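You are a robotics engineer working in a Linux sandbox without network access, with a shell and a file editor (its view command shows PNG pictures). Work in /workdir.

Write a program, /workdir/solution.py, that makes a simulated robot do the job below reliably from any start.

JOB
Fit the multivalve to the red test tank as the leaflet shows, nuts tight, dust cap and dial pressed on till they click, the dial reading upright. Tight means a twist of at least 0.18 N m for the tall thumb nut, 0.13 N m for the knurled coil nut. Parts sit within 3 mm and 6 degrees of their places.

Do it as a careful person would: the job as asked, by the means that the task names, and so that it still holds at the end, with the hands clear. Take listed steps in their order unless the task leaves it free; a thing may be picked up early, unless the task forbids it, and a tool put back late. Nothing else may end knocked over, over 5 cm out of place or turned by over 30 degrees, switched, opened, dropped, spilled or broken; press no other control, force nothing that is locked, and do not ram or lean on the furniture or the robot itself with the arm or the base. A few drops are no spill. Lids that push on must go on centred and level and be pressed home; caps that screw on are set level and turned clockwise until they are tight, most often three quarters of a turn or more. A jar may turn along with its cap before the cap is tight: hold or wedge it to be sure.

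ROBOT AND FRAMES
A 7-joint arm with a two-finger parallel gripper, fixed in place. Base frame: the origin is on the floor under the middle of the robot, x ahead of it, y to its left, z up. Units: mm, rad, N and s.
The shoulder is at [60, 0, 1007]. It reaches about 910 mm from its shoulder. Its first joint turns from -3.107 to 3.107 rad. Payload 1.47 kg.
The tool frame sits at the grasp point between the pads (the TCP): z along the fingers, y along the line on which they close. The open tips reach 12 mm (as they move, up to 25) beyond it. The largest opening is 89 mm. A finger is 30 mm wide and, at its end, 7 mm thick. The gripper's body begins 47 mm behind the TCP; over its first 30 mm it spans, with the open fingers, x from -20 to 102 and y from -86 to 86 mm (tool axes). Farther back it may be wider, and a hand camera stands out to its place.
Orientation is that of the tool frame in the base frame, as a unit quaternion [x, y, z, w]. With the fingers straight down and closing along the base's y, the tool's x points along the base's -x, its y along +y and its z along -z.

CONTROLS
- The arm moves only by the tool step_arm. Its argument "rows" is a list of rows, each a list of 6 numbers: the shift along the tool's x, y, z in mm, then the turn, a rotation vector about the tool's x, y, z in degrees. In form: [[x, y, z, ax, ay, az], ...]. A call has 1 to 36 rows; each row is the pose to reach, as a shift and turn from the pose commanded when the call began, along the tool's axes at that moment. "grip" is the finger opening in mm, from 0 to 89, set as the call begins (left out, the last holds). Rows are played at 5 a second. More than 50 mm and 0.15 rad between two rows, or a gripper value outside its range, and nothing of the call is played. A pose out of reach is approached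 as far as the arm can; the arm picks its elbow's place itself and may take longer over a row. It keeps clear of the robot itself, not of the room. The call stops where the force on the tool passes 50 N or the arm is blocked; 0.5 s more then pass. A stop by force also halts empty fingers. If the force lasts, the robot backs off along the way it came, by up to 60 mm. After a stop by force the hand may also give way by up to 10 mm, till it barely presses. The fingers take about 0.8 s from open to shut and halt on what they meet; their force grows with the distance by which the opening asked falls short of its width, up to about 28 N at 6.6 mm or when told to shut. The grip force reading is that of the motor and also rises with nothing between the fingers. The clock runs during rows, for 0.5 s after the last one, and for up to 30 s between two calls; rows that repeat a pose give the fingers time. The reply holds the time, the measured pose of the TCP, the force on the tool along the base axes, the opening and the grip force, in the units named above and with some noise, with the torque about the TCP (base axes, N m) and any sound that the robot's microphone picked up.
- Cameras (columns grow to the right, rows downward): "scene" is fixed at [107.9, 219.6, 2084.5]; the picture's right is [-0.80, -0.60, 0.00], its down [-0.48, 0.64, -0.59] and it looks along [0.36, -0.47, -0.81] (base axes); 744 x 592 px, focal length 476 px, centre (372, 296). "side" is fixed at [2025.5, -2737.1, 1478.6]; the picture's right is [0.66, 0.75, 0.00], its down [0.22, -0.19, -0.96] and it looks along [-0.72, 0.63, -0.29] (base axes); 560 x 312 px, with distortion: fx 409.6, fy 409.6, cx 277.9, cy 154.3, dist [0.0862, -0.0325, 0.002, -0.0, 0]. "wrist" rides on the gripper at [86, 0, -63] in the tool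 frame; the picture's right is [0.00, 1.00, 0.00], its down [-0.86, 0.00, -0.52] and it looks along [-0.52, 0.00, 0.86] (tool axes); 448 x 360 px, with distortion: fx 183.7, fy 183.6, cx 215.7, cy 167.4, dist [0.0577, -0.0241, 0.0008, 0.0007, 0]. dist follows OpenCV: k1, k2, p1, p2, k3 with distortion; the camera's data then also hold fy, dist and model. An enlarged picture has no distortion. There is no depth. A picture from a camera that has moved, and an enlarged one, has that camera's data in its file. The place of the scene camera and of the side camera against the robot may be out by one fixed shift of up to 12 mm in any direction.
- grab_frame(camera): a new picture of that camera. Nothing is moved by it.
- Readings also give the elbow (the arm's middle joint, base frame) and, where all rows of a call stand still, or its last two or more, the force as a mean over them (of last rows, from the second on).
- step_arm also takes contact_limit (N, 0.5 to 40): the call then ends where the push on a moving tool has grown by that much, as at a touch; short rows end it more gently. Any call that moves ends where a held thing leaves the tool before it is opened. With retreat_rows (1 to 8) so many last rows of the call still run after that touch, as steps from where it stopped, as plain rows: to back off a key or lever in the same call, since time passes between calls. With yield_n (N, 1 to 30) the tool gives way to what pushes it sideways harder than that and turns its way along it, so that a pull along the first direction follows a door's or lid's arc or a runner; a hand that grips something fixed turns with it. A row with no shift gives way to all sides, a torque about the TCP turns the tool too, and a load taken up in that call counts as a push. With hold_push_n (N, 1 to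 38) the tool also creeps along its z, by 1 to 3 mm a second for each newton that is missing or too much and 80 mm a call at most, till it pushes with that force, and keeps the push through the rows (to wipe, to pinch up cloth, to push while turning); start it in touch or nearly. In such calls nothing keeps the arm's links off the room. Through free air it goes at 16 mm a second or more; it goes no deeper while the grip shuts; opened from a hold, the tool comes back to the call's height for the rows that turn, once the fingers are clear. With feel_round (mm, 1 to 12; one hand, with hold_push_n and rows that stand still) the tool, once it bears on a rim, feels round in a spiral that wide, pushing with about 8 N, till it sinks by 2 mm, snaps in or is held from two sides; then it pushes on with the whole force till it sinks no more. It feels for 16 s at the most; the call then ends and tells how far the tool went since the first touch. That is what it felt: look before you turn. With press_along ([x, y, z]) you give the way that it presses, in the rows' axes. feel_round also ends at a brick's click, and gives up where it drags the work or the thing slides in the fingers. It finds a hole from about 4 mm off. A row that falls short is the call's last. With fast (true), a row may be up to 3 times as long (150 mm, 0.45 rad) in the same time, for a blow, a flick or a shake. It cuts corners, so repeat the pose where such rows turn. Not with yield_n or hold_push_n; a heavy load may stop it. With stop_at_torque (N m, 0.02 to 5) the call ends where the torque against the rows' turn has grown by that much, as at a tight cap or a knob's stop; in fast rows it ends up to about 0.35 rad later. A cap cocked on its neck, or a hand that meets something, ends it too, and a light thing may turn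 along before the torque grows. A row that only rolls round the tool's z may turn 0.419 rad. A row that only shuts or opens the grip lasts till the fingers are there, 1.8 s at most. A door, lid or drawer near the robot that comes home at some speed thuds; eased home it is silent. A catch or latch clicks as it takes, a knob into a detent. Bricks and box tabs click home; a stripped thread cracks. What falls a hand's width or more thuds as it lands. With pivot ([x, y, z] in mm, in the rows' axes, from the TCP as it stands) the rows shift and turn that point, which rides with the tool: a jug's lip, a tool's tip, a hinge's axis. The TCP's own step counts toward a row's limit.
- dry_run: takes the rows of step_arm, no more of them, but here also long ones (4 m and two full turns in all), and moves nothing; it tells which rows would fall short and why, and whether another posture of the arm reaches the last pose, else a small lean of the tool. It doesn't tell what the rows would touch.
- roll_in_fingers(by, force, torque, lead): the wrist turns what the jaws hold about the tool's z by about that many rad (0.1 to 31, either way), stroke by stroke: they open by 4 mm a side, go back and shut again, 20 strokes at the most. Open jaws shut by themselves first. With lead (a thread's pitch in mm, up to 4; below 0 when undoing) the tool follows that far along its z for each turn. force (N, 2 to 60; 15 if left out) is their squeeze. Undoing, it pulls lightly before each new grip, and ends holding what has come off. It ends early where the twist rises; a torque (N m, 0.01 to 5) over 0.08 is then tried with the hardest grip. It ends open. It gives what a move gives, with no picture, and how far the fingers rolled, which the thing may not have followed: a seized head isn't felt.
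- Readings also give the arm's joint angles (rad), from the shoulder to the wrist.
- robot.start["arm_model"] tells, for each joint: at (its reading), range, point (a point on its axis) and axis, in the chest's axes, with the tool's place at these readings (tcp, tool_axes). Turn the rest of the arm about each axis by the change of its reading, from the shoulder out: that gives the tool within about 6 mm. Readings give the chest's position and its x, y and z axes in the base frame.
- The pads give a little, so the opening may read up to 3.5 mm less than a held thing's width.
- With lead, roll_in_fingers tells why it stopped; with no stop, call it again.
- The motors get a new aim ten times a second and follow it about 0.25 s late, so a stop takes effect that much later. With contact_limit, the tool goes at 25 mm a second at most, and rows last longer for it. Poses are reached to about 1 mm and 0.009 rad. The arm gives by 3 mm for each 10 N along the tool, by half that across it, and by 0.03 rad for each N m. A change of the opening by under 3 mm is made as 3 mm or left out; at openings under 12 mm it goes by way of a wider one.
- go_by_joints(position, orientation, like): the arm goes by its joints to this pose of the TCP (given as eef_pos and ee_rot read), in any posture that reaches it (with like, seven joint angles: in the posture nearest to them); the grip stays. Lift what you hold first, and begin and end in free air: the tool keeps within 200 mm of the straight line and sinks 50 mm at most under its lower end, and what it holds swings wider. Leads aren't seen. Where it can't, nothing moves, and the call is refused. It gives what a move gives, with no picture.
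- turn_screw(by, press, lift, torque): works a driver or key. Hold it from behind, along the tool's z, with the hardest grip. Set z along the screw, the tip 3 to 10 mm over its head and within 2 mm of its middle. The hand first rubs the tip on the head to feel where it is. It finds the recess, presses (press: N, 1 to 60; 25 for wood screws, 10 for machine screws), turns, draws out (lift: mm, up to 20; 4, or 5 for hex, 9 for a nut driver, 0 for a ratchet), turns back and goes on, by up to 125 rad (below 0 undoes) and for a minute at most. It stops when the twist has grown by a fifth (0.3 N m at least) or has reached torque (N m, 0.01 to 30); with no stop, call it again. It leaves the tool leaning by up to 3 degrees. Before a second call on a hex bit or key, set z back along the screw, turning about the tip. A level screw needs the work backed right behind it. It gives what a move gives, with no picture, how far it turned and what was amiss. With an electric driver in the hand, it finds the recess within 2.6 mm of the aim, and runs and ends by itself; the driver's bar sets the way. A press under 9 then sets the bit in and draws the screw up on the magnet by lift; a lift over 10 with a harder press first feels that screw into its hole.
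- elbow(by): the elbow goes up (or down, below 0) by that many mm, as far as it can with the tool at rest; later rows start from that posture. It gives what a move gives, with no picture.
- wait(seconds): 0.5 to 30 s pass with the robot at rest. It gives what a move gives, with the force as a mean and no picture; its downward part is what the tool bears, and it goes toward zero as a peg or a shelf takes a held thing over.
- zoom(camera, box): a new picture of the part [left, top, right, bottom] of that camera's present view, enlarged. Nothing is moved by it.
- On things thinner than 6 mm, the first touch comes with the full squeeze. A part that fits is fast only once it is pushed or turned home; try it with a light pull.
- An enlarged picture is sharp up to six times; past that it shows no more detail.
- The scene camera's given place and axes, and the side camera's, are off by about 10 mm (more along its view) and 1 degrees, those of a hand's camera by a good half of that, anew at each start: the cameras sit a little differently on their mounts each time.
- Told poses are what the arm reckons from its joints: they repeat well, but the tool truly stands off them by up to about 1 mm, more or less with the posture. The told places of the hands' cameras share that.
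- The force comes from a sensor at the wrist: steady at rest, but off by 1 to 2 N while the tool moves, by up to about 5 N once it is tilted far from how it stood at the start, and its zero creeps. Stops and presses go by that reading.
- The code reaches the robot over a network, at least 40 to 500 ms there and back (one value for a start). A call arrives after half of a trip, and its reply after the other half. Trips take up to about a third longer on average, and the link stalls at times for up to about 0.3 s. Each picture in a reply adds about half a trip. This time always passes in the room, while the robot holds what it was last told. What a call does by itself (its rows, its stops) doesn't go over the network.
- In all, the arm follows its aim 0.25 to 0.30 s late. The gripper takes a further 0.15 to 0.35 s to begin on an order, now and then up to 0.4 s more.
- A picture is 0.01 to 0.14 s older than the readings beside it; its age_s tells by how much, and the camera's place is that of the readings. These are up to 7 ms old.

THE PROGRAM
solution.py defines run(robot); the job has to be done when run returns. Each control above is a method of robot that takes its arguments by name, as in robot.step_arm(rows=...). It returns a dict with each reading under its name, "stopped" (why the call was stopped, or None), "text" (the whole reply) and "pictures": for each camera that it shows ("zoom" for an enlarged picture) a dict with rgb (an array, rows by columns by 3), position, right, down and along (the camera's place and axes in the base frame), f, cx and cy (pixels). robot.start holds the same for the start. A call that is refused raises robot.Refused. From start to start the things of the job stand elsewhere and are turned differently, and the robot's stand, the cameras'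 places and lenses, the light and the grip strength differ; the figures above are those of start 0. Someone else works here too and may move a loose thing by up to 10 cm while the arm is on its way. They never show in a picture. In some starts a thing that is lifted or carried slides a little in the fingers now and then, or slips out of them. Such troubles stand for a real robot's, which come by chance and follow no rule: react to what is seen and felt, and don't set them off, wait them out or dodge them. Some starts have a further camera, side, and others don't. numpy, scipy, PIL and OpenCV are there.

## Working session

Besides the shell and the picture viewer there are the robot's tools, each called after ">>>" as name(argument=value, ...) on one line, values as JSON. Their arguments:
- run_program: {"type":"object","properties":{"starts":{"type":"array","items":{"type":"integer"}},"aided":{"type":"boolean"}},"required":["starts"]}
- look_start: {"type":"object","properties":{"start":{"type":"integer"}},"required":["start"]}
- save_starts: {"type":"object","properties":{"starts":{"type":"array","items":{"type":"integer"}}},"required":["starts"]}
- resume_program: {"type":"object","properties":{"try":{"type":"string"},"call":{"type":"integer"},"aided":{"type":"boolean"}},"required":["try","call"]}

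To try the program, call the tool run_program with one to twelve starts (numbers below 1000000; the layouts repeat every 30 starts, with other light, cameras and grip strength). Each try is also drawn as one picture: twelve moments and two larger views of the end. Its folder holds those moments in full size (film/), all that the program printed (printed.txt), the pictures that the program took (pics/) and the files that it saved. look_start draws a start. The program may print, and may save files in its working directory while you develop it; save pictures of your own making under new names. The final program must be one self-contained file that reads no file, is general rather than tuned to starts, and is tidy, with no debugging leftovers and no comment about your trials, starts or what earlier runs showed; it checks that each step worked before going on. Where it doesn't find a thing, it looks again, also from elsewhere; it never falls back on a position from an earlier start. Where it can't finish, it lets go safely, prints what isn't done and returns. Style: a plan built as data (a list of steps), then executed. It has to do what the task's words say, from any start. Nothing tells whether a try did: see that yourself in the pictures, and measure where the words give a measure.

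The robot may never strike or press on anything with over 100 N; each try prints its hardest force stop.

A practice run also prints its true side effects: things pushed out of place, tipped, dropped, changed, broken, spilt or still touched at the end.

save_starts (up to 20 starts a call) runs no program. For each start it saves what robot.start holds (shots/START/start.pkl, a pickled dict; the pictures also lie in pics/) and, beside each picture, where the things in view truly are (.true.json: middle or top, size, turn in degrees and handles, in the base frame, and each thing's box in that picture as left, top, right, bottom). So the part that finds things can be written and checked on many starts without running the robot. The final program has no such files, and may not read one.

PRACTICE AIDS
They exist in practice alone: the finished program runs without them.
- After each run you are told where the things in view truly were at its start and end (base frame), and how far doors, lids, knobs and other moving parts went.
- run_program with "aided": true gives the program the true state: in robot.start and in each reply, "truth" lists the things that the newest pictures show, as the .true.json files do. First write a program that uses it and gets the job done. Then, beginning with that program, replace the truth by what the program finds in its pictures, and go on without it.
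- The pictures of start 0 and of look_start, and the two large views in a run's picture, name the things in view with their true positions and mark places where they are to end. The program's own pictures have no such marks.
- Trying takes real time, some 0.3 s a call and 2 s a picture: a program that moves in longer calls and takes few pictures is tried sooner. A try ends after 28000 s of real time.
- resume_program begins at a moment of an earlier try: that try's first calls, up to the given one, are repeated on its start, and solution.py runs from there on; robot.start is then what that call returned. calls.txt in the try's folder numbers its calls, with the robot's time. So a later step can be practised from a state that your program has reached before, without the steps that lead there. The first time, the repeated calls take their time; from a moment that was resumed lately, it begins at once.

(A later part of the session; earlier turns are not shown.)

```bash
cd /workdir && cat src/75_scout.py src/80_planner.py
```

```text
SURE_SCORE = 1.3


class Scout:
    """Takes the camera to places with a clear view, and keeps the bench's list of things true."""

    def __init__(self, arm, eye, bench, wanted):
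        self.arm, self.eye, self.bench = arm, eye, bench
        self.wanted = list(wanted)
        x, y = np.meshgrid(*(np.arange(low, high, 2.0) for low, high in zip(*WORK_AREA)))
        self.cells = apply(bench.tank, np.stack([x, y, 0 * x - TANK_HEIGHT], -1))
        self.seen = np.zeros(x.shape, bool)
        self.focus = place(bench.tank)
        self.dismissed = []
        self.least_score = SURE_SCORE

    def lookouts(self, point, radius, distance, slant, side=None, without=()):
        """Tool poses with a clear view of a ball round the point, the most convenient first.

        slant is the wished angle of the view from straight down, side its wished heading.
        """
        arm, eye = self.arm, self.eye
        slants, sides, scales, leans, yaws = choices(
            np.unique(np.maximum(slant + np.array([-15, 0, 15, 30]) * DEG, 0)), circle(8), (1, 1.35),
            np.array([0, 16, 32, 48]) * DEG, np.arange(-135, 136, 30) * DEG)
        keep = (slants > 0) | (sides == 0)
        slants, sides, scales, leans, yaws = (values[keep] for values in (slants, sides, scales, leans, yaws))
        eyes = point + axis(turn(Z, sides) @ turn(Y, slants)) * distance * scales[:, None]
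        tools = turn(Z, arm.bearing(point)) @ turn(Y, -leans) @ pointing_down(yaws)
        tools = put_at(tools, eyes - apply(tools, place(eye.on_hand)))
        seen = unit(dot(inverse(tools @ eye.on_hand)[:, :3, :3], (point - eyes)[:, None]))
        spread = np.arctan(radius / distance / scales)
        framed = ((np.arctan2(seen[:, 1], seen[:, 2]) - spread > -42 * DEG) & (seen[:, 1] < 0.1)
                  & (np.abs(np.arctan2(seen[:, 0], seen[:, 2])) + spread < 48 * DEG))
        cost = (arm.posture(tools).strain + np.abs(slants - slant) / (12 * DEG) + 3 * (scales - 1) + leans
                + 0.3 * length(gap(arm.aim, tools)[:, 3:]) + np.abs(seen[:, 0]) + np.where(framed, 0, np.inf))
        if side is not None:
            cost += 1.5 * np.abs(wrap(sides - side))
        order = np.argsort(cost)[:300]
        order = order[np.isfinite(cost[order])]
        room, height = self.bench.clearance(tools[order], arm.opening, self.bench.solids())
        order = order[(room > 12) & (height > 20)][:80]
        targets = point + 0.6 * min(radius, 30) * np.array([0 * X, X, -X, Y, -Y])
        for k in order:
            blockers = self.bench.solids(*without) + [(hand_in_view(round(arm.opening)), tools[k])]
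            cost[k] += 8 * np.any([hidden_by(*solid, eyes[k], targets, 0) for solid in blockers], 0).mean()
        return tools[order[np.argsort(cost[order])]]

    def visit(self, point, radius, distance, slant=0.0, side=None, without=()):
        """Goes to a place with a view of the point; tells whether there was a way."""
        return any(self.bench.travel(tool) for tool in self.lookouts(point, radius, distance, slant, side, without)[:12])

    def overview(self):
        """Looks over the whole work place from high above."""
        arm, bench = self.arm, self.bench
        arm.grip(0)
        arm.go(arm.line(arm.aim, self.eye.viewpoint(apply(bench.tank, (0, -20, -TANK_HEIGHT)), 0, 26 * DEG, 420)))
        picture = self.eye.wide()
        bench.add(LEAFLET, find_leaflet(picture, bench.tank))
        self.take_stock(picture)

    def missing(self):
        return {kind for kind in self.wanted if self.wanted.count(kind) > len(self.bench.parts([kind]))}

    def forget(self, point):
        """Something is gone from the point, so its surroundings have to be seen anew."""
        self.focus = point
        self.seen &= length(self.cells - point) > 200
        self.dismissed = [other for other in self.dismissed if length(other - point) > 60]

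    def top_view(self, picture):
        return TopView(picture, self.bench, self.cells, self.bench.solids(*self.bench.parts()))

    def take_stock(self, picture):
        """Strikes off the parts that a wide picture shows to be gone, and examines what is new in it."""
        bench = self.bench
        if BODY in self.missing():
            self.note_valve(picture)
        view = self.top_view(picture)
        rays = self.cells - picture.eye
        sharp = view.free & (length(rays) < 620) & (unit(rays)[..., 2] < -0.6)
        for part in bench.parts():
            cells = view.covered(part.shape, part.pose, -1)
            if (cells & sharp).sum() > 0.6 * cells.sum() and view.odd[cells & sharp].mean() < 0.3:
                bench.things.remove(part)
                self.forget(part.middle)
        self.seen |= sharp
        for spot in view.spots():
            point = picture.on_level(picture.project(spot), bench.level + 10)[0]
            known = any(distance_to(thing.shape, thing.pose, point) < 8 for thing in bench.things if thing.kind)
            doubts = sum(length(point - other) < 20 for other in self.dismissed)
            if known or doubts > 1 or not (self.missing() or length(point - self.focus) < 100):
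                continue
            if not self.examine(point):
                self.dismissed.append(point)
                self.seen &= (length(self.cells - spot) > 18) | (doubts > 0)

    def note_valve(self, picture):
        """Lists the valve, if a wide picture shows it. Where it is first seen, its stand is under it."""
        bench = self.bench
        view = TopView(picture, bench, self.cells + 35 * Z, [solid for solid in bench.solids() if solid[0] is LEAFLET])
        spot, area = view.patch(view.brass)
        if area < 1200:
            return
        high = picture.on_level(picture.project(spot), bench.level + TANK_HEIGHT)[0]
        fit = fit_upright(self.eye.close(high, 105), VALVE, high, bench.solids())
        first = all(thing.shape is not VALVE_STAND for thing in bench.things)
        if fit.quality > (0.42 if first else 0.6):
            bench.add(VALVE, fit.pose, BODY)
            if first:
                bench.add(VALVE_STAND, raised(fit.pose, -TANK_HEIGHT))
        elif not first:
            self.find_fallen(BODY, spot + 10 * Z)

    def find_fallen(self, kind, centre):
        """Looks from three sides for a part that lies anyhow round the centre; returns it, if it is there."""
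        bench, solids, views = self.bench, self.bench.solids(), []
        for side in self.arm.bearing(centre) + circle(3) + np.pi:
            if self.visit(centre, 90, 220, 25 * DEG, side):
                views.append(self.top_view(self.eye.close(centre, 95)))
        if len(views) < 2:
            return None
        points = centre + grid(3.0, 96, 96, 42)
        room = bench.distance(points, solids, 99)
        points = points[(room > 1) & (room < 2 * radius_of(kind.shape)) & (length(points - centre) < 96)]
        pictures, fits = [view.picture for view in views], []
        for point in islice(places_of_colour(views, kind, points, solids), 1 if kind is BODY else 10):
            fits.append(fit_fallen(pictures, kind, point, solids))
        fit = max(fits, key=lambda fit: fit.quality, default=None)
        if fit is None or fit.quality < (0.34 if kind is BODY else 0.45):
            return None
        return bench.add(kind.shape, plug_fit(pictures, [fit.pose, upended(kind, fit.pose)], solids).pose
                         if kind is MAGNET else fit.pose, kind)

    def examine(self, point):
        """Lists anew what lies at the point, from an enlarged picture; returns it, if it is made out."""
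        bench = self.bench
        picture = self.eye.close(point, 42)
        bench.things = [thing for thing in bench.things
                        if thing.kind not in SMALL_KINDS or length(thing.middle - point) > 20]
        kinds = [kind for kind in SMALL_KINDS if kind in self.wanted]
        for _ in range(2):
            stand = [] if bench.parts([HOLDER]) else [HOLDER]
            sightings = identify(picture, bench, point, bench.solids(), kinds + stand)
            if not sightings or sightings[0].score < self.least_score:
                break
            thing = bench.add(sightings[0].kind.shape, sightings[0].pose, sightings[0].kind)
            if thing.kind is not SEAL:
                return thing if kinds else bench.things[-2]
            kinds, point = [], thing.middle
        return None if kinds else bench.things[-1]

    def search(self, done):
        """Looks at the unseen patches of the bench, those near the focus first, until done."""
        bench = self.bench
        flat = self.cells.reshape(-1, 3)
        for _ in range(16):
            if done():
                return
            taken = bench.distance(flat + 8 * Z, bench.solids(), 10).reshape(self.seen.shape) < 6
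            unseen = (~self.seen & ~taken).astype(np.float32)
            worth = ((cv2.GaussianBlur(unseen, (0, 0), 3) > 0.6) * np.sqrt(cv2.GaussianBlur(unseen, (0, 0), 15))
                     * np.exp(-length(self.cells - self.focus) / 100))
            if worth.max() == 0:
                return
            point = flat[worth.argmax()]
            if self.visit(point, 70, 250):
                self.take_stock(self.eye.wide())
            self.seen |= length(self.cells - point) < 45

    def inspect(self, part):
        """Looks at a part and its neighbours from close by; returns it as it lies now, if it is there."""
        bench, kind, self.focus = self.bench, part.kind, part.middle
        if not self.visit(part.middle, *((90, 230) if kind is BODY else (36, 170)), without=[part]):
            raise Setback(f"there is no way to look at the {kind.name}")
        if kind is BODY:
            fit = locate(self.eye.close(part.middle, 95), VALVE, part.pose, grid(1.5, 4.5, 4.5, 0),
                         resting_slack(BODY, part.pose), bench.solids(part))
            part.pose = fit.pose
            if fit.quality < 0.34:
                bench.things.remove(part)
                return None
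        picture = self.eye.wide()
        self.take_stock(picture)
        for other in bench.parts():
            rim = apply(other.pose, hull_of(other.shape))
            shown = picture.shows(picture.project(rim)) & ~picture.hides(rim, bench.solids(other))
            if other is part or (length(other.middle - part.middle) < 85 and shown.mean() > 0.85):
                self.examine(other.middle)
        part = next((other for other in bench.parts([kind]) if length(other.middle - self.focus) < 30), None)
        if part and (kind is MAGNET or (kind in (CAP, GAUGE) and abs(axis(part.pose)[2]) < 0.5)):
            side = heading(part.pose[:3, 1] if kind is MAGNET else axis(part.pose))
            if self.visit(part.middle, 36, 150, 40 * DEG, side, without=[part]):
                part = self.examine(part.middle)
        return part if part and part.kind is kind else None

    def find(self, kind):
        """A loose part of the kind, freshly measured. Each new survey of the bench asks for less likeness."""
        self.arm.grip(0)
        self.least_score, surveys = SURE_SCORE, 3
        for _ in range(8):
            self.search(lambda: self.bench.parts([kind]))
            listed = min(self.bench.parts([kind]), key=lambda part: length(part.middle - self.focus), default=None)
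            if listed is None:
                if part := self.find_fallen(kind, place(self.bench.tank) + 15 * Z):
                    return part
                surveys -= 1
                if not surveys:
                    break
                self.seen[:], self.dismissed = False, []
                self.least_score -= 0.12
            elif part := self.inspect(listed):
                return part
            else:
                self.forget(listed.middle)
                self.least_score -= 0.04
        raise Missing(f"the {kind.name} was not found")


# ---------------------------------------------------------------- choosing grasps

SPINS = turn(Z, circle(24))
# Tilt, place along the pads, depth on them and width: squarely, or with the fingers' corners.
RING_GRASPS = ((0, 0, 0, 12), (25, -6, 4, 10), (-25, 6, 4, 10), (45, -10, 6, 9), (-45, 10, 6, 9))
REGRASP_COST = 5.0
VALVE_STROKE = 68.0


@dataclass
class Grasps:
    """Ways to take a part, by sort (rows) and by spin about its axis (columns).

    tools holds the tool's poses and pivots the middles of what it grips, both in the part's frame;
    final marks the grasps that can mount the part.
    """
    tools: np.ndarray
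    pivots: np.ndarray
    widths: np.ndarray
    costs: np.ndarray
    final: np.ndarray


def grasp_family(frames, widths, costs, final, tilt, along, depth):
    """Grasps that close along the frames' y, with the frames' origin at along and depth on the pads."""
    size = (len(tilt), len(SPINS))
    widths, costs, final = (np.broadcast_to(values, size) for values in (widths, costs, final))
    tips = np.array([tip_reach(width) for width in widths[0]])
    tools = frames @ turn(Y, tilt)[:, None] @ shift(-along[:, None], 0, depth[:, None] - tips)
    return tools, np.broadcast_to(place(frames), size + (3,)), widths, costs, final


def band_grasps(frames, widths, span, costs=0.0, firm=True, square=False):
    """Grasps across a band of that span round the frames' z.

    Only those at the firm spins can mount the part, and with square only those that are not tilted.
    """
    tilt, along, depth = choices(wrap(circle(48)), (-13, -10, -5, 0, 5, 10, 13), (4.5, 6, 8, 10, 13, 17, 22.5))
    band = np.linspace(-0.5, 0.5, 21) * span
    across, back = along[:, None] + np.outer(np.sin(tilt), band), depth[:, None] + np.outer(np.cos(tilt), band)
    covered = ((np.abs(across) < 13.5) & (back > 2.3) & (back < 36)).mean(1) * span
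    share = np.minimum(covered / min(span, 11.0), 1)
    tilt, along, depth, share = (values[share > 0.45] for values in (tilt, along, depth, share))
    costs = costs + (3 * (1 - share) + 30 * np.maximum(0.7 - share, 0) + (along / 16) ** 2)[:, None]
    final = (np.abs(tilt) + np.abs(along) < 0.01) if square else np.abs(tilt) < 60 * DEG
    return grasp_family(frames, widths, costs, final[:, None] & firm, tilt, along, depth)


@lru_cache(maxsize=None)
def grasps_of(kind):
    """The ring is taken by its wall, other parts across; also by their ends, or the valve by its post or rim."""
    level = SPINS @ turn(X, np.pi)
    if kind is SEAL:
        tilt, along, depth, width = np.transpose(RING_GRASPS)
        frames = raised(level, 1.7) @ shift(0, 21.3, 0)
        return Grasps(*grasp_family(frames, width[:, None], 2 * depth[:, None], tilt[:, None] == 0, tilt * DEG, along, depth))

    frames, widths, costs, firm = raised(level, np.mean(kind.band)), 2 * kind.radius, 0.0, True
    if kind is MAGNET:
        sides = apply(inverse(frames), hull_of(COIL))[..., 1]
        frames, widths = frames @ shift(0, (sides.max(1) + sides.min(1)) / 2, 0), np.ptp(sides, axis=1)
        # A pad that meets the plug askew turns the coil.
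        costs = np.select([np.abs(SPINS[:, 0, 0]) > 0.99, np.abs(SPINS[:, 0, 0]) < 0.3], [0, 1], 3)
        firm = costs < 3
    families = [band_grasps(frames, widths, np.ptp(kind.band), costs, firm, square=kind in (NUT, KNOB))]
    if kind is NUT:
        foot = band_grasps(raised(level, 1.6), 21.8, 2.8, costs=4.0)
        families.append([values[axis(foot[0])[:, 0, 2] > 0.4] for values in foot])
    if kind is BODY:
        families.append(band_grasps(shift(*COIL_POST, 24) @ level, 12.0, 17.0, costs=25.0))
        tilt, along, depth = choices(np.arange(-60, 61, 15) * DEG, (-6.0, 0.0, 6.0), (5.0, 9.0))
        frames = SPINS @ shift(0, kind.radius - 3, np.mean(kind.band)) @ turn(X, np.pi / 2)
        families.append(grasp_family(frames, np.ptp(kind.band), 35 - depth[:, None], False, tilt, along, depth))
    else:
        along, depth = choices((-8.0, -4.0, 0.0, 4.0, 8.0), (3.5, 7.0))
        frames = raised(SPINS, kind.height / 2) @ turn(X, np.pi / 2)
        families.append(grasp_family(frames, kind.height, 1 + (along[:, None] / 10) ** 2, False, 0 * along, along, depth))
    grasps = Grasps(*map(np.concatenate, zip(*families)))
    for tools, width, costs in zip(grasps.tools, grasps.widths[:, 0], grasps.costs) if kind is BODY else ():
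        hand = hand_points(*[min(round(width) + 16, 89)] * 2)
        costs[(distance_to(VALVE, np.eye(4), apply(tools, hand[:, :3])) - hand[:, 3]).min(1) < 2.5] = np.inf
    return grasps


@dataclass
class Station:
    """A pose for a part, with the height of the straight stroke into it and out of it.

    At a threaded seat the fingers will sweep all round, and the hand may lean a little to reach it.
    Where slanting fingers would meet the bench first, the part may be let go higher by up to slack.
    """
    pose: np.ndarray
    stroke: float = 28.0
    final: bool = False
    threaded: bool = False
    slack: float = 0.0


@dataclass
class Move:
    """A grasp (the tool's pose in the part's frame) and the station to which it takes the part."""
    grasp: np.ndarray
    pivot: np.ndarray
    width: float
    station: Station


class Planner:
    """Finds grasps that suit both the place where a part lies and the place where it is to go."""

    def __init__(self, arm, bench):
        self.arm, self.bench = arm, bench
        self.variety = 0.0
        self.random = np.random.default_rng(0)

    def varied(self, costs):
        """The costs, shaken by as much as the setbacks so far call for another choice."""
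        return costs + self.variety * self.random.random(costs.shape)

    def within_reach(self, tools, station):
        """The tool poses, leant about the station's axis at the stroke's end where a thread needs that."""
        if not station.threaded:
            return tools
        high = raised(tools.reshape(-1, 4, 4), station.stroke)
        pivots = apply(inverse(tools.reshape(-1, 4, 4)), place(station.pose)[None])[:, 0]
        return raised(self.arm.leaning(high, pivots, FULL_STRETCH - 2), -station.stroke).reshape(tools.shape)

    def rate(self, tools, widths, station, solids, wanted=True):
        """Costs of tool poses (sorts by spins) at a station; infinite where a pose is not possible."""
        lean = between(axis(tools), -Z)
        usable = wanted & (lean < 58 * DEG)
        tools, lean = self.within_reach(tools[usable], station), lean[usable]
        widths = np.broadcast_to(widths, usable.shape)[usable].round()
        strain = (0.5 * (self.arm.posture(tools).strain + self.arm.posture(raised(tools, station.stroke)).strain)
                  + (lean / (40 * DEG)) ** 2 + (tools[:, 2, 1] / 0.25) ** 2)
        if station.threaded:
            extra = between(axis(tools), -Z) / DEG
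            strain += np.where(extra < 5.1, (extra / 2) ** 2, np.inf)
        crowding = np.zeros(len(tools))
        for width in np.unique(widths):
            chosen = np.flatnonzero(np.isfinite(strain) & (widths == width))
            opening = min(width + (12 if station.threaded else 6), 89)
            room, height = self.bench.clearance(tools[chosen], opening, solids, width=width)
            cost = 14 * np.exp(-np.maximum(room, -1) / 1.8) + 3 * np.exp(-np.maximum(height, 0) / 1.2)
            sunk = np.maximum(1.4 - height, 0)
            crowding[chosen] = np.where((room > -0.5) & (sunk <= station.slack), cost + 1.5 * sunk, np.inf)
        costs = np.stack([np.full(usable.shape, np.inf), np.zeros(usable.shape)])
        costs[:, usable] = strain, crowding
        return costs[0] + (costs[1].max(-1, keepdims=True) if station.threaded else costs[1])

    def costs_at(self, part, station, wanted=True):
        grasps = grasps_of(part.kind)
        wanted = wanted & np.isfinite(grasps.costs) & (grasps.final | (not station.final))
        return self.rate(station.pose @ grasps.tools, grasps.widths, station, self.bench.solids(part), wanted)

    def costs_to_take(self, part):
        """The costs of the grasps where the part lies."""
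        station = Station(part.pose, VALVE_STROKE if part.kind is BODY else Station.stroke)
        return self.costs_at(part, station) + grasps_of(part.kind).costs

    def free_spots(self, point, *without):
        """Up to three free places on the bench within easy reach: two near the point, then the roomiest."""
        bench = self.bench
        x, y = choices(*(np.arange(low + 55, high - 55, 12.0) for low, high in zip(*WORK_AREA)))
        spots = apply(bench.tank, np.c_[x, y, 0 * x - TANK_HEIGHT])[y < 130]
        room = bench.distance(spots + 10 * Z, bench.solids(*without), 140)
        ways = point + (spots - point)[:, None] * np.linspace(0, 1, 8)[:, None] * (1, 1, 0)
        costs = self.varied((np.maximum(110 - bench.margin(spots), 0) / 30) ** 2 + np.where(room > 38, 0, np.inf)
                            + ((length((spots - self.arm.shoulder)[:, :2]) - 500) / 130) ** 2)
        near = (length(spots - point) / 150 * bench.hazard(ways + 30 * Z).mean(1)
                + length(spots - place(bench.tank)) / 300 + (np.maximum(90 - room, 0) / 28) ** 2)
        found = []
        for wish in (near, near, ((140 - room) / 28) ** 2):
            if np.isfinite(costs.min()):
                found.append(spots[(costs + wish).argmin()])
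                near[length(spots - found[-1]) < 60] = np.inf
        return found

    def ways_by_bench(self, part, here, there, to_beat):
        """Costs and stations for setting a small part down, upright or on its side, to take it anew."""
        kind, grasps, options = part.kind, grasps_of(part.kind), []

        def add(pose, onward):
            station = Station(pose, slack=14.0)
            costs = self.costs_at(part, station, np.isfinite(here).any(1, keepdims=True)).min(1, keepdims=True)
            # A part that cannot be set down squarely can still be laid aside.
            options.append((here + np.minimum(costs, 100) + REGRASP_COST + onward, station))

        def best():
            return min([to_beat] + [costs.min() for costs, _ in options])

        from_upright = (there + grasps.costs).min() + 1
        least = here.min() + from_upright + 2 * REGRASP_COST
        for spot in self.free_spots(part.middle, part):
            if best() < least + (4 if options else -4):
                break
            add(shift(spot), from_upright)
            if kind is SEAL or best() < least + 7:
                continue
            slanted = np.abs(np.abs(axis(grasps.tools)[..., 2]) - 0.7) < 0.15
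            standing = self.costs_at(part, options[-1][1], slanted).min(1, keepdims=True) + grasps.costs
            lying = shift(spot) @ resting_poses(kind)[-1][::2]
            onward = [(self.costs_at(part, Station(pose), np.isfinite(standing)) + standing).min() for pose in lying]
            for k in np.argsort(onward)[:3]:
                add(lying[k], onward[k] + REGRASP_COST + from_upright)
        return options

    def ways_to_turn(self, valve, here, there, to_beat):
        """Costs and stations for laying a toppled valve down another way round."""
        bench, onward, options = self.bench, there + grasps_of(BODY).costs, []
        own = np.r_[place(valve.pose)[:2], bench.level]
        for spot in (own, *self.free_spots(own, valve)) if to_beat > 60 else ():
            for pose in shift(spot) @ np.concatenate(resting_poses(BODY))[::3]:
                station = Station(pose, VALVE_STROKE)
                if bench.distance(apply(pose, hull_of(VALVE)), bench.solids(valve), 20).min() > 8:
                    later = (self.costs_at(valve, station, np.isfinite(onward)) + onward).min()
                    options.append((here + self.costs_at(valve, station, np.isfinite(here + later)) + later, station))
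        return options

    def moves(self, part, goal, direct=True):
        """Moves that take the part to the goal or to a better place for taking it anew, the best first."""
        kind, grasps = part.kind, grasps_of(part.kind)
        here, there = self.varied(self.costs_to_take(part)), self.costs_at(part, goal)
        at_once = here + (there if kind.keyed else there.min(1, keepdims=True)) + (0 if direct else np.inf)
        detours = self.ways_to_turn if kind is BODY else self.ways_by_bench
        options = [(at_once, goal), *detours(part, here, there, at_once.min())]
        while True:
            costs, station = min(options, key=lambda option: option[0].min())
            index = np.unravel_index(costs.argmin(), costs.shape)
            if not np.isfinite(costs[index]):
                return
            yield Move(grasps.tools[index], grasps.pivots[index], grasps.widths[index], station)
            alike = dot(grasps.tools[..., :3, :3], grasps.tools[index][:3, :3]).sum(-1) > 1 + 2 * np.cos(17 * DEG)
            costs[alike] = np.inf
```

```bash
cd /workdir && cat src/85_hand.py src/70_finding.py
```

```text
# ---------------------------------------------------------------- taking and setting down

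class Hand:
    """Takes parts up and sets them down, and knows how the held part sits in the fingers."""

    def __init__(self, arm, eye, bench, planner):
        self.arm, self.eye, self.bench, self.planner = arm, eye, bench, planner
        self.part = self.held = self.move = None
        self.failed = []

    @property
    def part_pose(self):
        return self.arm.pose @ self.held

    def holds(self):
        """Tells whether the part is still between the fingers."""
        with suppress(Dropped):
            self.arm.grip(0)
        return self.arm.opening > 3

    def opening_for(self, tool, width, solids, spares):
        """The widest of the openings, given as spares over the width, that there is room for."""
        for opening in np.minimum(width + np.array(spares), 89):
            if self.bench.clearance(tool[None], opening, solids, width=width)[0][0] > 3.5:
                break
        return opening

    def way_out(self, tool, part):
        """Poses that take the open fingers from the tool's pose up until they are clear of the part."""
        up = unit(Z - tool[:3, 1] * tool[2, 1])
        tips = apply(tool, [(x, y, 25) for x in (-15, 15) for y in (-12, 12)])
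        rise = apply(part.pose, hull_of(part.shape))[:, 2].max() + 7 - tips[:, 2].min()
        poses = shift(np.outer(np.linspace(0.2, 1, 5), up * max(rise, 10) / up[2])) @ tool
        return self.arm.leaning(poses, (0, 0, 20), FULL_STRETCH - 2)

    def close_up(self, kind, pose):
        return self.eye.close(middle_of(kind.shape, pose), radius_of(kind.shape) + 12)

    def reach_round(self, part, kind, grasp, width):
        """Brings the open fingers round a part; tells whether there was a way to it."""
        arm, bench = self.arm, self.bench
        tool, solids = part.pose @ grasp, bench.solids(part)
        if any(length(miss[:3]) < 6 and length(miss[3:]) < 0.25 for miss in (gap(old, tool) for old in self.failed)):
            return False
        opening = self.opening_for(tool, width, solids, (12,) if kind is SEAL else (16, 12, 9, 6))
        way = self.way_out(tool, part)
        room, _ = bench.clearance(np.array([tool, *way]), opening, bench.solids() if kind is BODY else solids)
        if room.min() < min(room[0] - 1, 1):
            return False
        arm.grip(opening)
        if not bench.travel(way[-1]) or not arm.reaches([tool]):
            return False
        fit = locate(self.close_up(kind, part.pose), part.shape, part.pose, grid(0.75, 3.75, 3.75, 0),
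                     resting_slack(kind, part.pose), solids)
        if fit.count > 40:
            if fit.quality < 0.45:
                raise Setback(f"the {kind.name} is no longer where it was seen")
            part.pose = fit.pose
        tool = part.pose @ grasp
        arm.go(self.way_out(tool, part)[-1:])
        touched = arm.lower(raised(tool, -2.7), 2.0, 9) if kind is SEAL else arm.lower(tool, 4.0, 4.5)
        if touched and length(place(arm.pose) - place(tool)) > 3:
            self.failed.append(tool)
            raise Setback(f"something is in the way to the {kind.name}")
        return True

    def take(self, part, move):
        """Grips a part and lifts it off; tells whether there was a way to it."""
        arm, kind = self.arm, part.kind
        if not self.reach_round(part, kind, move.grasp, move.width):
            return False
        opening = arm.opening
        arm.grip(0)
        if not -(6 if kind is MAGNET else 3) < arm.opening + 0.4 - move.width < 3:
            self.failed.append(arm.pose)
            arm.grip(opening)
            raise Setback(f"the {kind.name} did not come between the fingers")
        miss = gap(arm.pose, part.pose @ move.grasp)[:3]
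        self.part, self.move, self.held = part, move, shift(miss * (1, 0, 1)) @ inverse(move.grasp)
        self.bench.things.remove(part)
        arm.go([raised(arm.aim, VALVE_STROKE if kind is BODY else 6)], stride=12)
        return True

    def look(self, picture):
        """Measures anew how the held part sits in the fingers; tells whether it was made out.

        Where the part's size leaves its distance open, a part that has shifted is taken to
        have slid downwards. The tilt of a small part does not show from its end.
        """
        kind, tool, solids = self.part.kind, picture.tool, self.bench.solids()
        pose, grip, closing = tool @ self.held, self.move.pivot, tool[:3, 1]
        sight, down = (unit(way - closing * (way @ closing)) for way in (apply(pose, grip) - picture.eye, -Z))
        axes = turn(turn_between(axis(tool), sight)) @ tool
        tilts = kind is BODY or abs(sight @ axis(pose)) < 0.92

        def fit(start, depth=3.0):
            slack = np.array([1.5, 0.8, depth, 0.01, 0.03, 0.01]) * (1, 1, 1, tilts, tilts, tilts)
            return refine([picture], kind.shape, start, slack, solids, (1.5, 1, 0.7, 0.6), put_at(axes, apply(start, grip)))

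        turned = swung(pose, np.outer(np.arange(-30, 31, 5) * DEG if tilts else [0], closing), apply(pose, grip))
        shifts = np.transpose(choices(np.arange(0, 16, 1.5), (-3, -1.5, 0, 1.5, 3), (-1.5, 0, 1.5)))
        tries = search([picture], kind.shape, turned, shifts @ [down, axes[:3, 0], closing], 1.5, solids, 3)
        stayed, moved = fit(pose), max((fit(start) for _, start in tries), key=lambda other: other.evidence)
        best = moved if moved.evidence > 1.2 * stayed.evidence + 3 else stayed
        way, share = apply(best.pose, grip) - apply(pose, grip), down @ axes[:3, 0]
        slide = (way @ axes[:3, 0]) / share if abs(share) > 0.3 else 0.0
        doubt = 0.0 if kind is BODY else 0.5 * length(apply(pose, grip) - picture.eye) / kind.radius
        depth = np.clip((slide > 2.5) * slide * (down @ sight) - way @ sight, -doubt, doubt)
        best = fit(shift(sight * depth) @ best.pose, 0.0)
        if best.quality > 0.42:
            self.held = inverse(tool) @ (dial_turned(picture, best.pose, 6) if kind is GAUGE else best.pose)
        return best.quality > 0.42

    def tool_for(self, pose):
        """The tool's pose that has the held part at a pose, leant about the part where the reach needs it."""
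        return self.arm.leaning((pose @ inverse(self.held))[None], place(self.held), FULL_STRETCH - 2)[0]

    def carry(self, station, height):
        """Brings the held part to a height over the station; returns the spin with which it arrives.

        A part that has slid may let the fingertips touch down first, so those poses only cost more.
        """
        arm, bench, kind = self.arm, self.bench, self.part.kind
        spins = SPINS[:1] if kind.keyed and station.final or kind is BODY else SPINS
        tools = station.pose @ spins @ inverse(self.held)
        costs = (self.planner.rate(raised(tools, [[0], [5]]), self.move.width, station, bench.solids()) + [[0], [15]]).min(0)
        costs += 0.3 * length(gap(arm.aim, tools)[:, 3:])
        if station.threaded:
            costs += np.abs(wrap(arm.bearing(place(tools)) - yaw_of(tools)) + 1.0)
        for k in np.argsort(costs)[:6]:
            end = self.tool_for(raised(station.pose @ spins[k], height))
            if np.isfinite(costs[k]) and bench.travel(end, apply(self.held, hull_of(kind.shape))):
                return spins[k]
        raise Setback(f"there is no way to carry the {kind.name}")

    def feel_in(self):
        """Feels round with the held part; tells whether it has sunk into something or is held by it."""
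        arm = self.arm
        down = (-arm.pose[2, :3]).round(3).tolist()
        found = arm.call("step_arm", rows=[[0] * 6] * 3, hold_push_n=6, feel_round=3, press_along=down)
        arm.call("step_arm", rows=[[0] * 6] * 5, hold_push_n=1, press_along=down)
        return any(word in found for word in ("sank", "snap", "two sides"))

    def set_down(self, station):
        """Puts the held part at the station and returns it."""
        arm, kind = self.arm, self.part.kind
        height = VALVE_STROKE if kind is BODY else 20
        pose = station.pose @ self.carry(station, height)
        if not self.look(self.close_up(kind, self.part_pose)):
            raise Setback(f"the {kind.name} has turned in the fingers")
        early = max(-self.bench.clearance(self.tool_for(pose)[None], arm.opening, [])[1][0], 0)
        arm.go([self.tool_for(raised(pose, height - 3))])
        arm.lower(self.tool_for(raised(pose, early - 9)), 2.5, 13)
        if kind is BODY and place(self.part_pose)[2] > place(pose)[2] + 8:
            self.feel_in()
        if place(self.part_pose)[2] > place(pose)[2] + early + 8:
            arm.go([self.tool_for(raised(pose, height + early))], stride=12)
            raise Setback(f"the {kind.name} does not come down")
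        return self.let_go(put_at(pose, np.r_[place(self.part_pose)[:2], place(pose)[2]]))

    def put_aside(self):
        """Lays the held part down, however it hangs in the fingers: on a free spot, if there is a way to one."""
        arm, bench = self.arm, self.bench
        grip = apply(self.held, self.move.pivot)
        size = length(apply(self.held, hull_of(self.part.shape)) - grip).max() + 5
        load = grip + size * np.array([X, -X, Y, -Y, -Z]) @ arm.pose[:3, :3]
        turned = turn(Z, np.array([0, 1, -1, 2, -2, 3, -3, 4]) * 45 * DEG) @ put_at(arm.aim, np.zeros(3)) @ shift(-grip)
        for tool in (tool for spot in self.planner.free_spots(place(arm.pose))[::-1] for tool in shift(spot) @ turned):
            room, _ = bench.clearance(raised(tool, 10)[None], min(arm.opening + 16, 89), bench.solids())
            if room[0] > 0 and np.isfinite(arm.posture(tool).strain) and bench.travel(raised(tool, size + 8), load):
                break
        _, height = bench.clearance(arm.aim[None], arm.opening, [])
        arm.lower(raised(arm.aim, 1.5 - height[0]), 2.5, 30)
        arm.grip(arm.opening + 16)

    def let_go(self, pose):
        """Leaves the held part at a pose, draws the hand off it and returns it."""
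        arm, part = self.arm, self.part
        spares = (8,) if part.shape is RING else (12, 9, 6)
        arm.grip(self.opening_for(arm.pose, self.move.width, self.bench.solids(), spares))
        part.pose, self.part = pose, None
        self.bench.things.append(part)
        arm.go(self.way_out(arm.aim, part), stride=12)
        return part


# ---------------------------------------------------------------- finding things

def find_leaflet(picture, tank):
    """The pose of the leaflet, whose white margin stands out from what lies round it."""
    foot = np.arange(-200, 201, 20.0)
    rise = np.arange(15, 160, 20.0)
    inside = np.vstack([np.c_[foot, 0 * foot, 0 * foot + 4], *(np.c_[0 * rise + x, 0 * rise, rise] for x in (-206, 206))])
    outward = np.vstack([np.tile(-Z, (len(foot), 1)), np.tile(-X, (len(rise), 1)), np.tile(X, (len(rise), 1))])
    light = np.log(picture.smooth.min(2) + 10)
    best, reach = np.array([45.0, 170.0, 0.0]), np.array([130.0, 100.0, 24.0])
    for step in (np.array([10.0, 5.0, 2.0]), np.array([3.0, 1.5, 0.6])):
        x, y, yaw = choices(*[b + np.arange(-r, r + 0.1, s) for b, r, s in zip(best, reach, step)])
        poses = tank @ shift(x, y, -TANK_HEIGHT) @ turn(Z, yaw * DEG) @ LEAFLET_LEAN
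        inner, outer = (picture.project(apply(poses, inside + outward * away)) for away in (0, 11))
        contrast = np.clip(sample(light, inner) - sample(light, outer), -0.1, 0.3) * picture.shows(inner)
        k = contrast.sum(1).argmax()
        best, reach = np.array([x[k], y[k], yaw[k]]), 2 * step
    return poses[k]


def colour_masks(tint):
    """Where each colour is, given the logarithms of the colours against that of the bench."""
    red, green, blue = np.moveaxis(tint, -1, 0)
    return {"yellow": (np.minimum(red, green) - blue > 0.45) & (red > green), "blue": blue - red > 0.4,
            "green": green - np.maximum(red, blue) > 0.2, "grey": np.ptp(tint, axis=-1) < 0.35}


class TopView:
    """A picture laid out on the bench's top, with each cell's colour against the bare top."""

    def __init__(self, picture, bench, points, solids):
        self.picture, self.points = picture, points
        self.step = length(points[0, 1] - points[0, 0])
        pixels = picture.project(points)
        free = picture.shows(pixels, 3) & (bench.margin(points) > -4)
        free[free] = ~picture.hides(points[free], solids, 2.0)
        self.free = ndimage.binary_erosion(free, iterations=2, border_value=1)
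        logs = np.log(sample(picture.smooth if self.step < 2 else picture.rgb.astype(np.float32), pixels) + 8)
        self.usual = np.median(logs[self.free], 0) if self.free.any() else np.zeros(3)
        logs = np.where(self.free[..., None], logs - self.usual, 0)
        bare = cv2.medianBlur(np.clip(logs * 80 + 128, 0, 255).astype(np.uint8), int(36 / self.step) * 2 + 1)
        tint = logs - (bare - 128.0) / 80
        self.brass = logs[..., :2].min(2) - logs[..., 2] > 0.45
        self.light, self.colours = tint.mean(2), colour_masks(tint)
        self.busy = np.sqrt(self.blurred((self.light - self.blurred(self.light, 3)) ** 2, 3))
        chroma = length(tint - self.light[..., None])
        self.odd = np.minimum(np.max([np.abs(self.light) / 0.5, chroma / 0.3, self.busy / 0.12], 0), 1) * self.free

    @classmethod
    def round(cls, picture, bench, point, solids):
        """The view of the patch on which a part at that point shows."""
        x, y = np.meshgrid(np.arange(-55.0, 56), np.arange(-55.0, 56))
        middle = picture.on_level(picture.project(point), bench.level)[0]
        return cls(picture, bench, middle + np.stack([x, y, 0 * x], -1), solids)

    def blurred(self, values, radius):
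        return cv2.GaussianBlur(values.astype(np.float32), (0, 0), radius / self.step)

    def covered(self, shape, pose, grow=0.0):
        flat = self.points.reshape(-1, 3)
        return hidden_by(shape, pose, self.picture.eye, flat, grow).reshape(self.free.shape)

    def patch(self, mask):
        """The middle and the area of the mask's largest patch."""
        labels, _ = ndimage.label(ndimage.binary_closing(mask, iterations=int(8 / self.step)))
        sizes = np.bincount(labels[labels > 0], minlength=1)
        return self.points[labels == sizes.argmax()].mean(0), sizes.max() * self.step ** 2

    def spots(self):
        """Places where something small stands out from the bench, the clearest first."""
        strength = self.blurred(self.odd, 5) / (self.blurred(self.free, 5) * 0.7 + 0.3)
        found = []
        while strength.max() > 0.58 and len(found) < 14:
            point = self.points.reshape(-1, 3)[strength.argmax()]
            for _ in range(4):
                weights = self.odd ** 3 * (length(self.points - point) < 26) + 1e-9
                point = (self.points * weights[..., None]).sum((0, 1)) / weights.sum()
            strength[length(self.points - self.points.reshape(-1, 3)[strength.argmax()]) < 15] = 0
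            strength[length(self.points - point) < 27] = 0
            if all(length(point - other) > 12 for other in found):
                found.append(point)
        return found

    def likeness(self, kind, pose):
        """How well the cells that a part would cover agree with its looks; about 1 at best."""
        inside = self.covered(kind.shape, pose, -0.5) & self.free
        beside = self.covered(kind.shape, pose, 7.0) & ~self.covered(kind.shape, pose, 2.5) & self.free
        if inside.sum() < 60:
            return -1.0
        share = {name: mask[inside].mean() for name, mask in self.colours.items()}
        light, apart = self.light[inside], self.odd[inside].mean() - self.odd[beside].sum() / (beside.sum() + 1)
        if kind.colour != "grey":
            return apart + min(share[kind.colour], 0.6) - 0.3 - 2 * (share[kind.colour] < 0.25)
        if share["yellow"] + share["blue"] + share["green"] > 0.3:
            return -1.0
        if kind is GAUGE and axis(pose)[2] > 0.7:
            return apart + min(face_match(self.picture, pose), 0.7) * 2 - 1
        shine = np.percentile(light, 90) - np.median(light) + np.percentile(light, 95)
        return apart + np.clip(shine if kind is NUT else -shine, -0.3, 0.2)


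def face_match(picture, poses):
    """For each pose of the dial, how well the picture agrees with the scale and letters on its face."""
    x, y = grid(0.8, 16, 16).T
    x, y = (values[np.hypot(x, y) < 15.5] for values in (x, y))
    scale = (np.abs(np.hypot(x, y + 3) - 11.2) < 2.85) & (np.abs(np.arctan2(x, y + 3)) < 80 * DEG)
    ink = scale + 0.5 * ((np.abs(x) < 8.5) & (np.abs(y + 9.3) < 3)) + 1.0 * (np.hypot(x, y + 3) < 2)
    points = apply(poses, np.c_[x, y, 0 * x + GAUGE.height])
    shown = ~picture.hides(points.reshape(-1, 3)).reshape(points.shape[:-1])
    dark = -sample(picture.smooth, picture.project(points)).min(-1)
    dark, ink = (values - (values * shown).sum(-1, keepdims=True) / (shown.sum(-1, keepdims=True) + 1e-9)
                 for values in (dark, ink))
    return dot(unit(dark * shown), unit(ink * shown))


def upended(kind, pose):
    """The pose that fills the same room with the part's ends swapped."""
    return pose @ shift(0, 0, kind.height) @ turn(Y, np.pi)


def resting_poses(kind):
    """Lists of poses in which a part can rest with its middle over the origin, one for each attitude."""
    lying = shift(0, 0, kind.radius) @ turn(Z, circle(24)) @ turn(Y, np.pi / 2) @ shift(0, 0, -kind.height / 2)
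    if kind is SEAL:
        return [[np.eye(4)], [shift(0, 0, HOLDER.height)]]
    if kind is BODY:
        return [shift(0, 0, 36.5) @ turn(Z, circle(36)) @ turn(X, side * 59 * DEG) for side in (-1, 1)]
    if kind is HOLDER:
        return [turn(Z, circle(40)[:20])]
    if kind in (MAGNET, KNOB):
        return [[np.eye(4)], lying]
    return [[np.eye(4)], [upended(kind, np.eye(4))], lying]


def resting_slack(kind, pose):
    """The slack of a part on the bench: free along the top, tight in height and tilt."""
    up = np.abs(pose[2, :3])
    return np.r_[4 - 3.6 * up / up.max(), np.where(up[:2] > 0.5, 0.15, 0.02), 0.08 * (kind in (BODY, HOLDER))]


def plug_fit(pictures, poses, solids):
    """The coil's pose, among turns of the given ones about their axes, with the plug best borne out."""
    def fit(pose):
        others = [*solids, (COIL[:1], pose)]
        support = np.concatenate([match_edges(picture, COIL[1:], pose, others, 1.0, 0.8).support
                                  for picture in pictures])
        return Fit(pose, support.sum() / (len(support) + 1e-9), len(support))

    best = max((fit(pose @ turn(Z, spin)) for pose in poses for spin in circle(72)), key=lambda f: f.evidence)
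    return max((fit(best.pose @ turn(Z, spin * DEG)) for spin in range(-4, 5)), key=lambda f: f.evidence)


def dial_turned(picture, pose, reach):
    """The dial's pose, turned about its axis by up to reach degrees to where its face agrees best."""
    for spins in (np.arange(-reach, reach + 1, 6), np.arange(-6, 6.1, 0.5)):
        poses = pose @ turn(Z, spins * DEG)
        pose = poses[face_match(picture, poses).argmax()]
    return pose


def with_its_turn(picture, kind, pose, solids):
    """The pose of a keyed part with its turn about its own axis made out."""
    if kind is MAGNET:
        return plug_fit([picture], [pose, upended(kind, pose)], solids).pose
    if kind is GAUGE and axis(pose) @ unit(picture.eye - place(pose)) > 0.3:
        return dial_turned(picture, pose, 180)
    return pose


def fit_upright(picture, shape, point, solids):
    """Fits a large upright thing of any yaw near the point."""
    tries = search([picture], shape, shift(point) @ turn(Z, circle(40)), grid(3, 27, 27, 0), 3, solids, keep=4)
    return max((refine([picture], shape, pose, (6, 6, 1, 0.01, 0.01, 0.1), solids, (4, 3, 2, 1.2, 0.8))
                for _, pose in tries), key=lambda fit: fit.evidence)


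def own_support(picture, shape, pose, solids):
    """The support of those edges that cannot be the outlines of other things."""
    match = match_edges(picture, shape, pose, solids, 1.0, 0.6)
    points = apply(pose, match.points)
    own = ~np.any([hidden_by(*solid, picture.eye, points, 2.0) for solid in solids], 0)
    return match.support[own].sum() / (own.sum() + 5)


def places_of_colour(views, kind, points, solids):
    """Those places among the points where the views agree on the kind's colour, the clearest first."""
    votes, size = np.ones(len(points)), radius_of(kind.shape)
    for view in views:
        picture, pixels = view.picture, view.picture.project(points)
        mask = colour_masks(np.log(picture.smooth + 8) - view.usual)[kind.colour].astype(np.float32)
        shown = picture.shows(pixels) & ~picture.hides(points, solids)
        votes *= np.where(shown, sample(cv2.GaussianBlur(mask, (0, 0), 1.5), pixels), 0.6)
    points = points[votes > 0.5]
    while len(points) > 10:
        counts = cKDTree(points).query_ball_point(points, 0.6 * size, return_length=True)
        point = points[counts.argmax()]
        for _ in range(4):
            point = points[length(points - point) < (2 if kind is SEAL else 1) * size].mean(0)
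        yield point
        points = points[np.minimum(length(points - point), length(points - points[counts.argmax()])) > size]


def attitudes_of(kind):
    """Turns that cover all the ways in which a fallen part may lie."""
    if kind is BODY:
        yaws, pitches, rolls = choices(circle(36), np.array([0, -20, 20]) * DEG, np.array([0, 30, 59, 85, 155, 205, 275, 301, 330]) * DEG)
        return turn(Z, yaws) @ turn(Y, pitches) @ turn(X, rolls)
    tilts = np.arange(0, {SEAL: 61, MAGNET: 91, KNOB: 91}.get(kind, 181), 15) * DEG
    return np.concatenate([turn(Z, circle(int(23 * np.sin(tilt)) + 1)) @ turn(Y, tilt) for tilt in tilts])


def fit_fallen(pictures, kind, point, solids):
    """Fits a part that lies round the point in any attitude."""
    shape = kind.shape[:1] if kind is MAGNET else kind.shape
    middle, step = (np.zeros(3), 3.0) if kind is BODY else (middle_of(shape, np.eye(4)), 2.0)
    poses = shift(point) @ attitudes_of(kind) @ shift(-middle)
    tries = search(pictures, shape, poses, grid(step, *[4 * step] * 3), step, solids, keep=6)
    slack = (4, 4, 4, 0.2, 0.2, 0.2 * (kind is BODY))
    return max((refine(pictures, shape, pose, slack, solids, (2 * step, step, 1.5, 1, 0.7)) for _, pose in tries),
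               key=lambda fit: fit.evidence)


@dataclass
class Sighting:
    kind: Kind
    pose: np.ndarray
    score: float


def identify(picture, bench, point, solids, kinds):
    """What lies on the bench near the point and how, the likeliest reading first."""
    view = TopView.round(picture, bench, point, solids)
    near = length(view.points - view.points[55, 55]) < 45
    spots = [spot for spot in view.spots() if length(spot - view.points[55, 55]) < 32]
    sightings = []
    for kind in kinds:
        if kind.colour == "grey":
            spot = min(spots, key=lambda spot: length(spot - view.points[55, 55]), default=None)
        else:
            cells = view.points[view.colours[kind.colour] & near]
            spot = cells.mean(0) if len(cells) > (300 if kind is SEAL else 120) else None
        if spot is None:
            continue
        shape = kind.shape[:1] if kind is MAGNET else kind.shape
        for poses in resting_poses(kind):
            middle = picture.on_level(picture.project(spot), bench.level + middle_of(shape, poses[0])[2])[0]
            poses = shift(middle[0], middle[1], bench.level) @ np.array(poses)
            step = 2.5 if kind is HOLDER else 1.5
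            reach = step * (9 if kind.colour == "grey" else 6)
            tries = search([picture], shape, poses, grid(step, reach, reach, 0), step, solids, keep=3)
            fit = max((refine([picture], shape, pose, resting_slack(kind, pose), solids, (1.2 * step, 1.2, 0.8, 0.6))
                       for _, pose in tries), key=lambda fit: fit.evidence)
            if kind.colour == "grey" and fit.quality > 0.25:
                fit = locate(picture, shape, fit.pose, grid(0.75, 4.5, 4.5, 0), resting_slack(kind, fit.pose), solids)
            pose = with_its_turn(picture, kind, fit.pose, solids)
            score = (view.likeness(kind, pose) + fit.quality + 0.4 * np.tanh(fit.evidence / 50)
                     - 2 * max(0.5 - own_support(picture, shape, pose, solids), 0))
            if kind in (GAUGE, KNOB) and abs(axis(pose)[2]) < 0.5:
                # On their sides these show nothing telling but their outlines.
                score += np.clip(2.5 * (fit.quality - 0.68), -0.3, 0.3)
            sightings.append(Sighting(kind, pose, score))
    return sorted(sightings, key=lambda sighting: -sighting.score)
```

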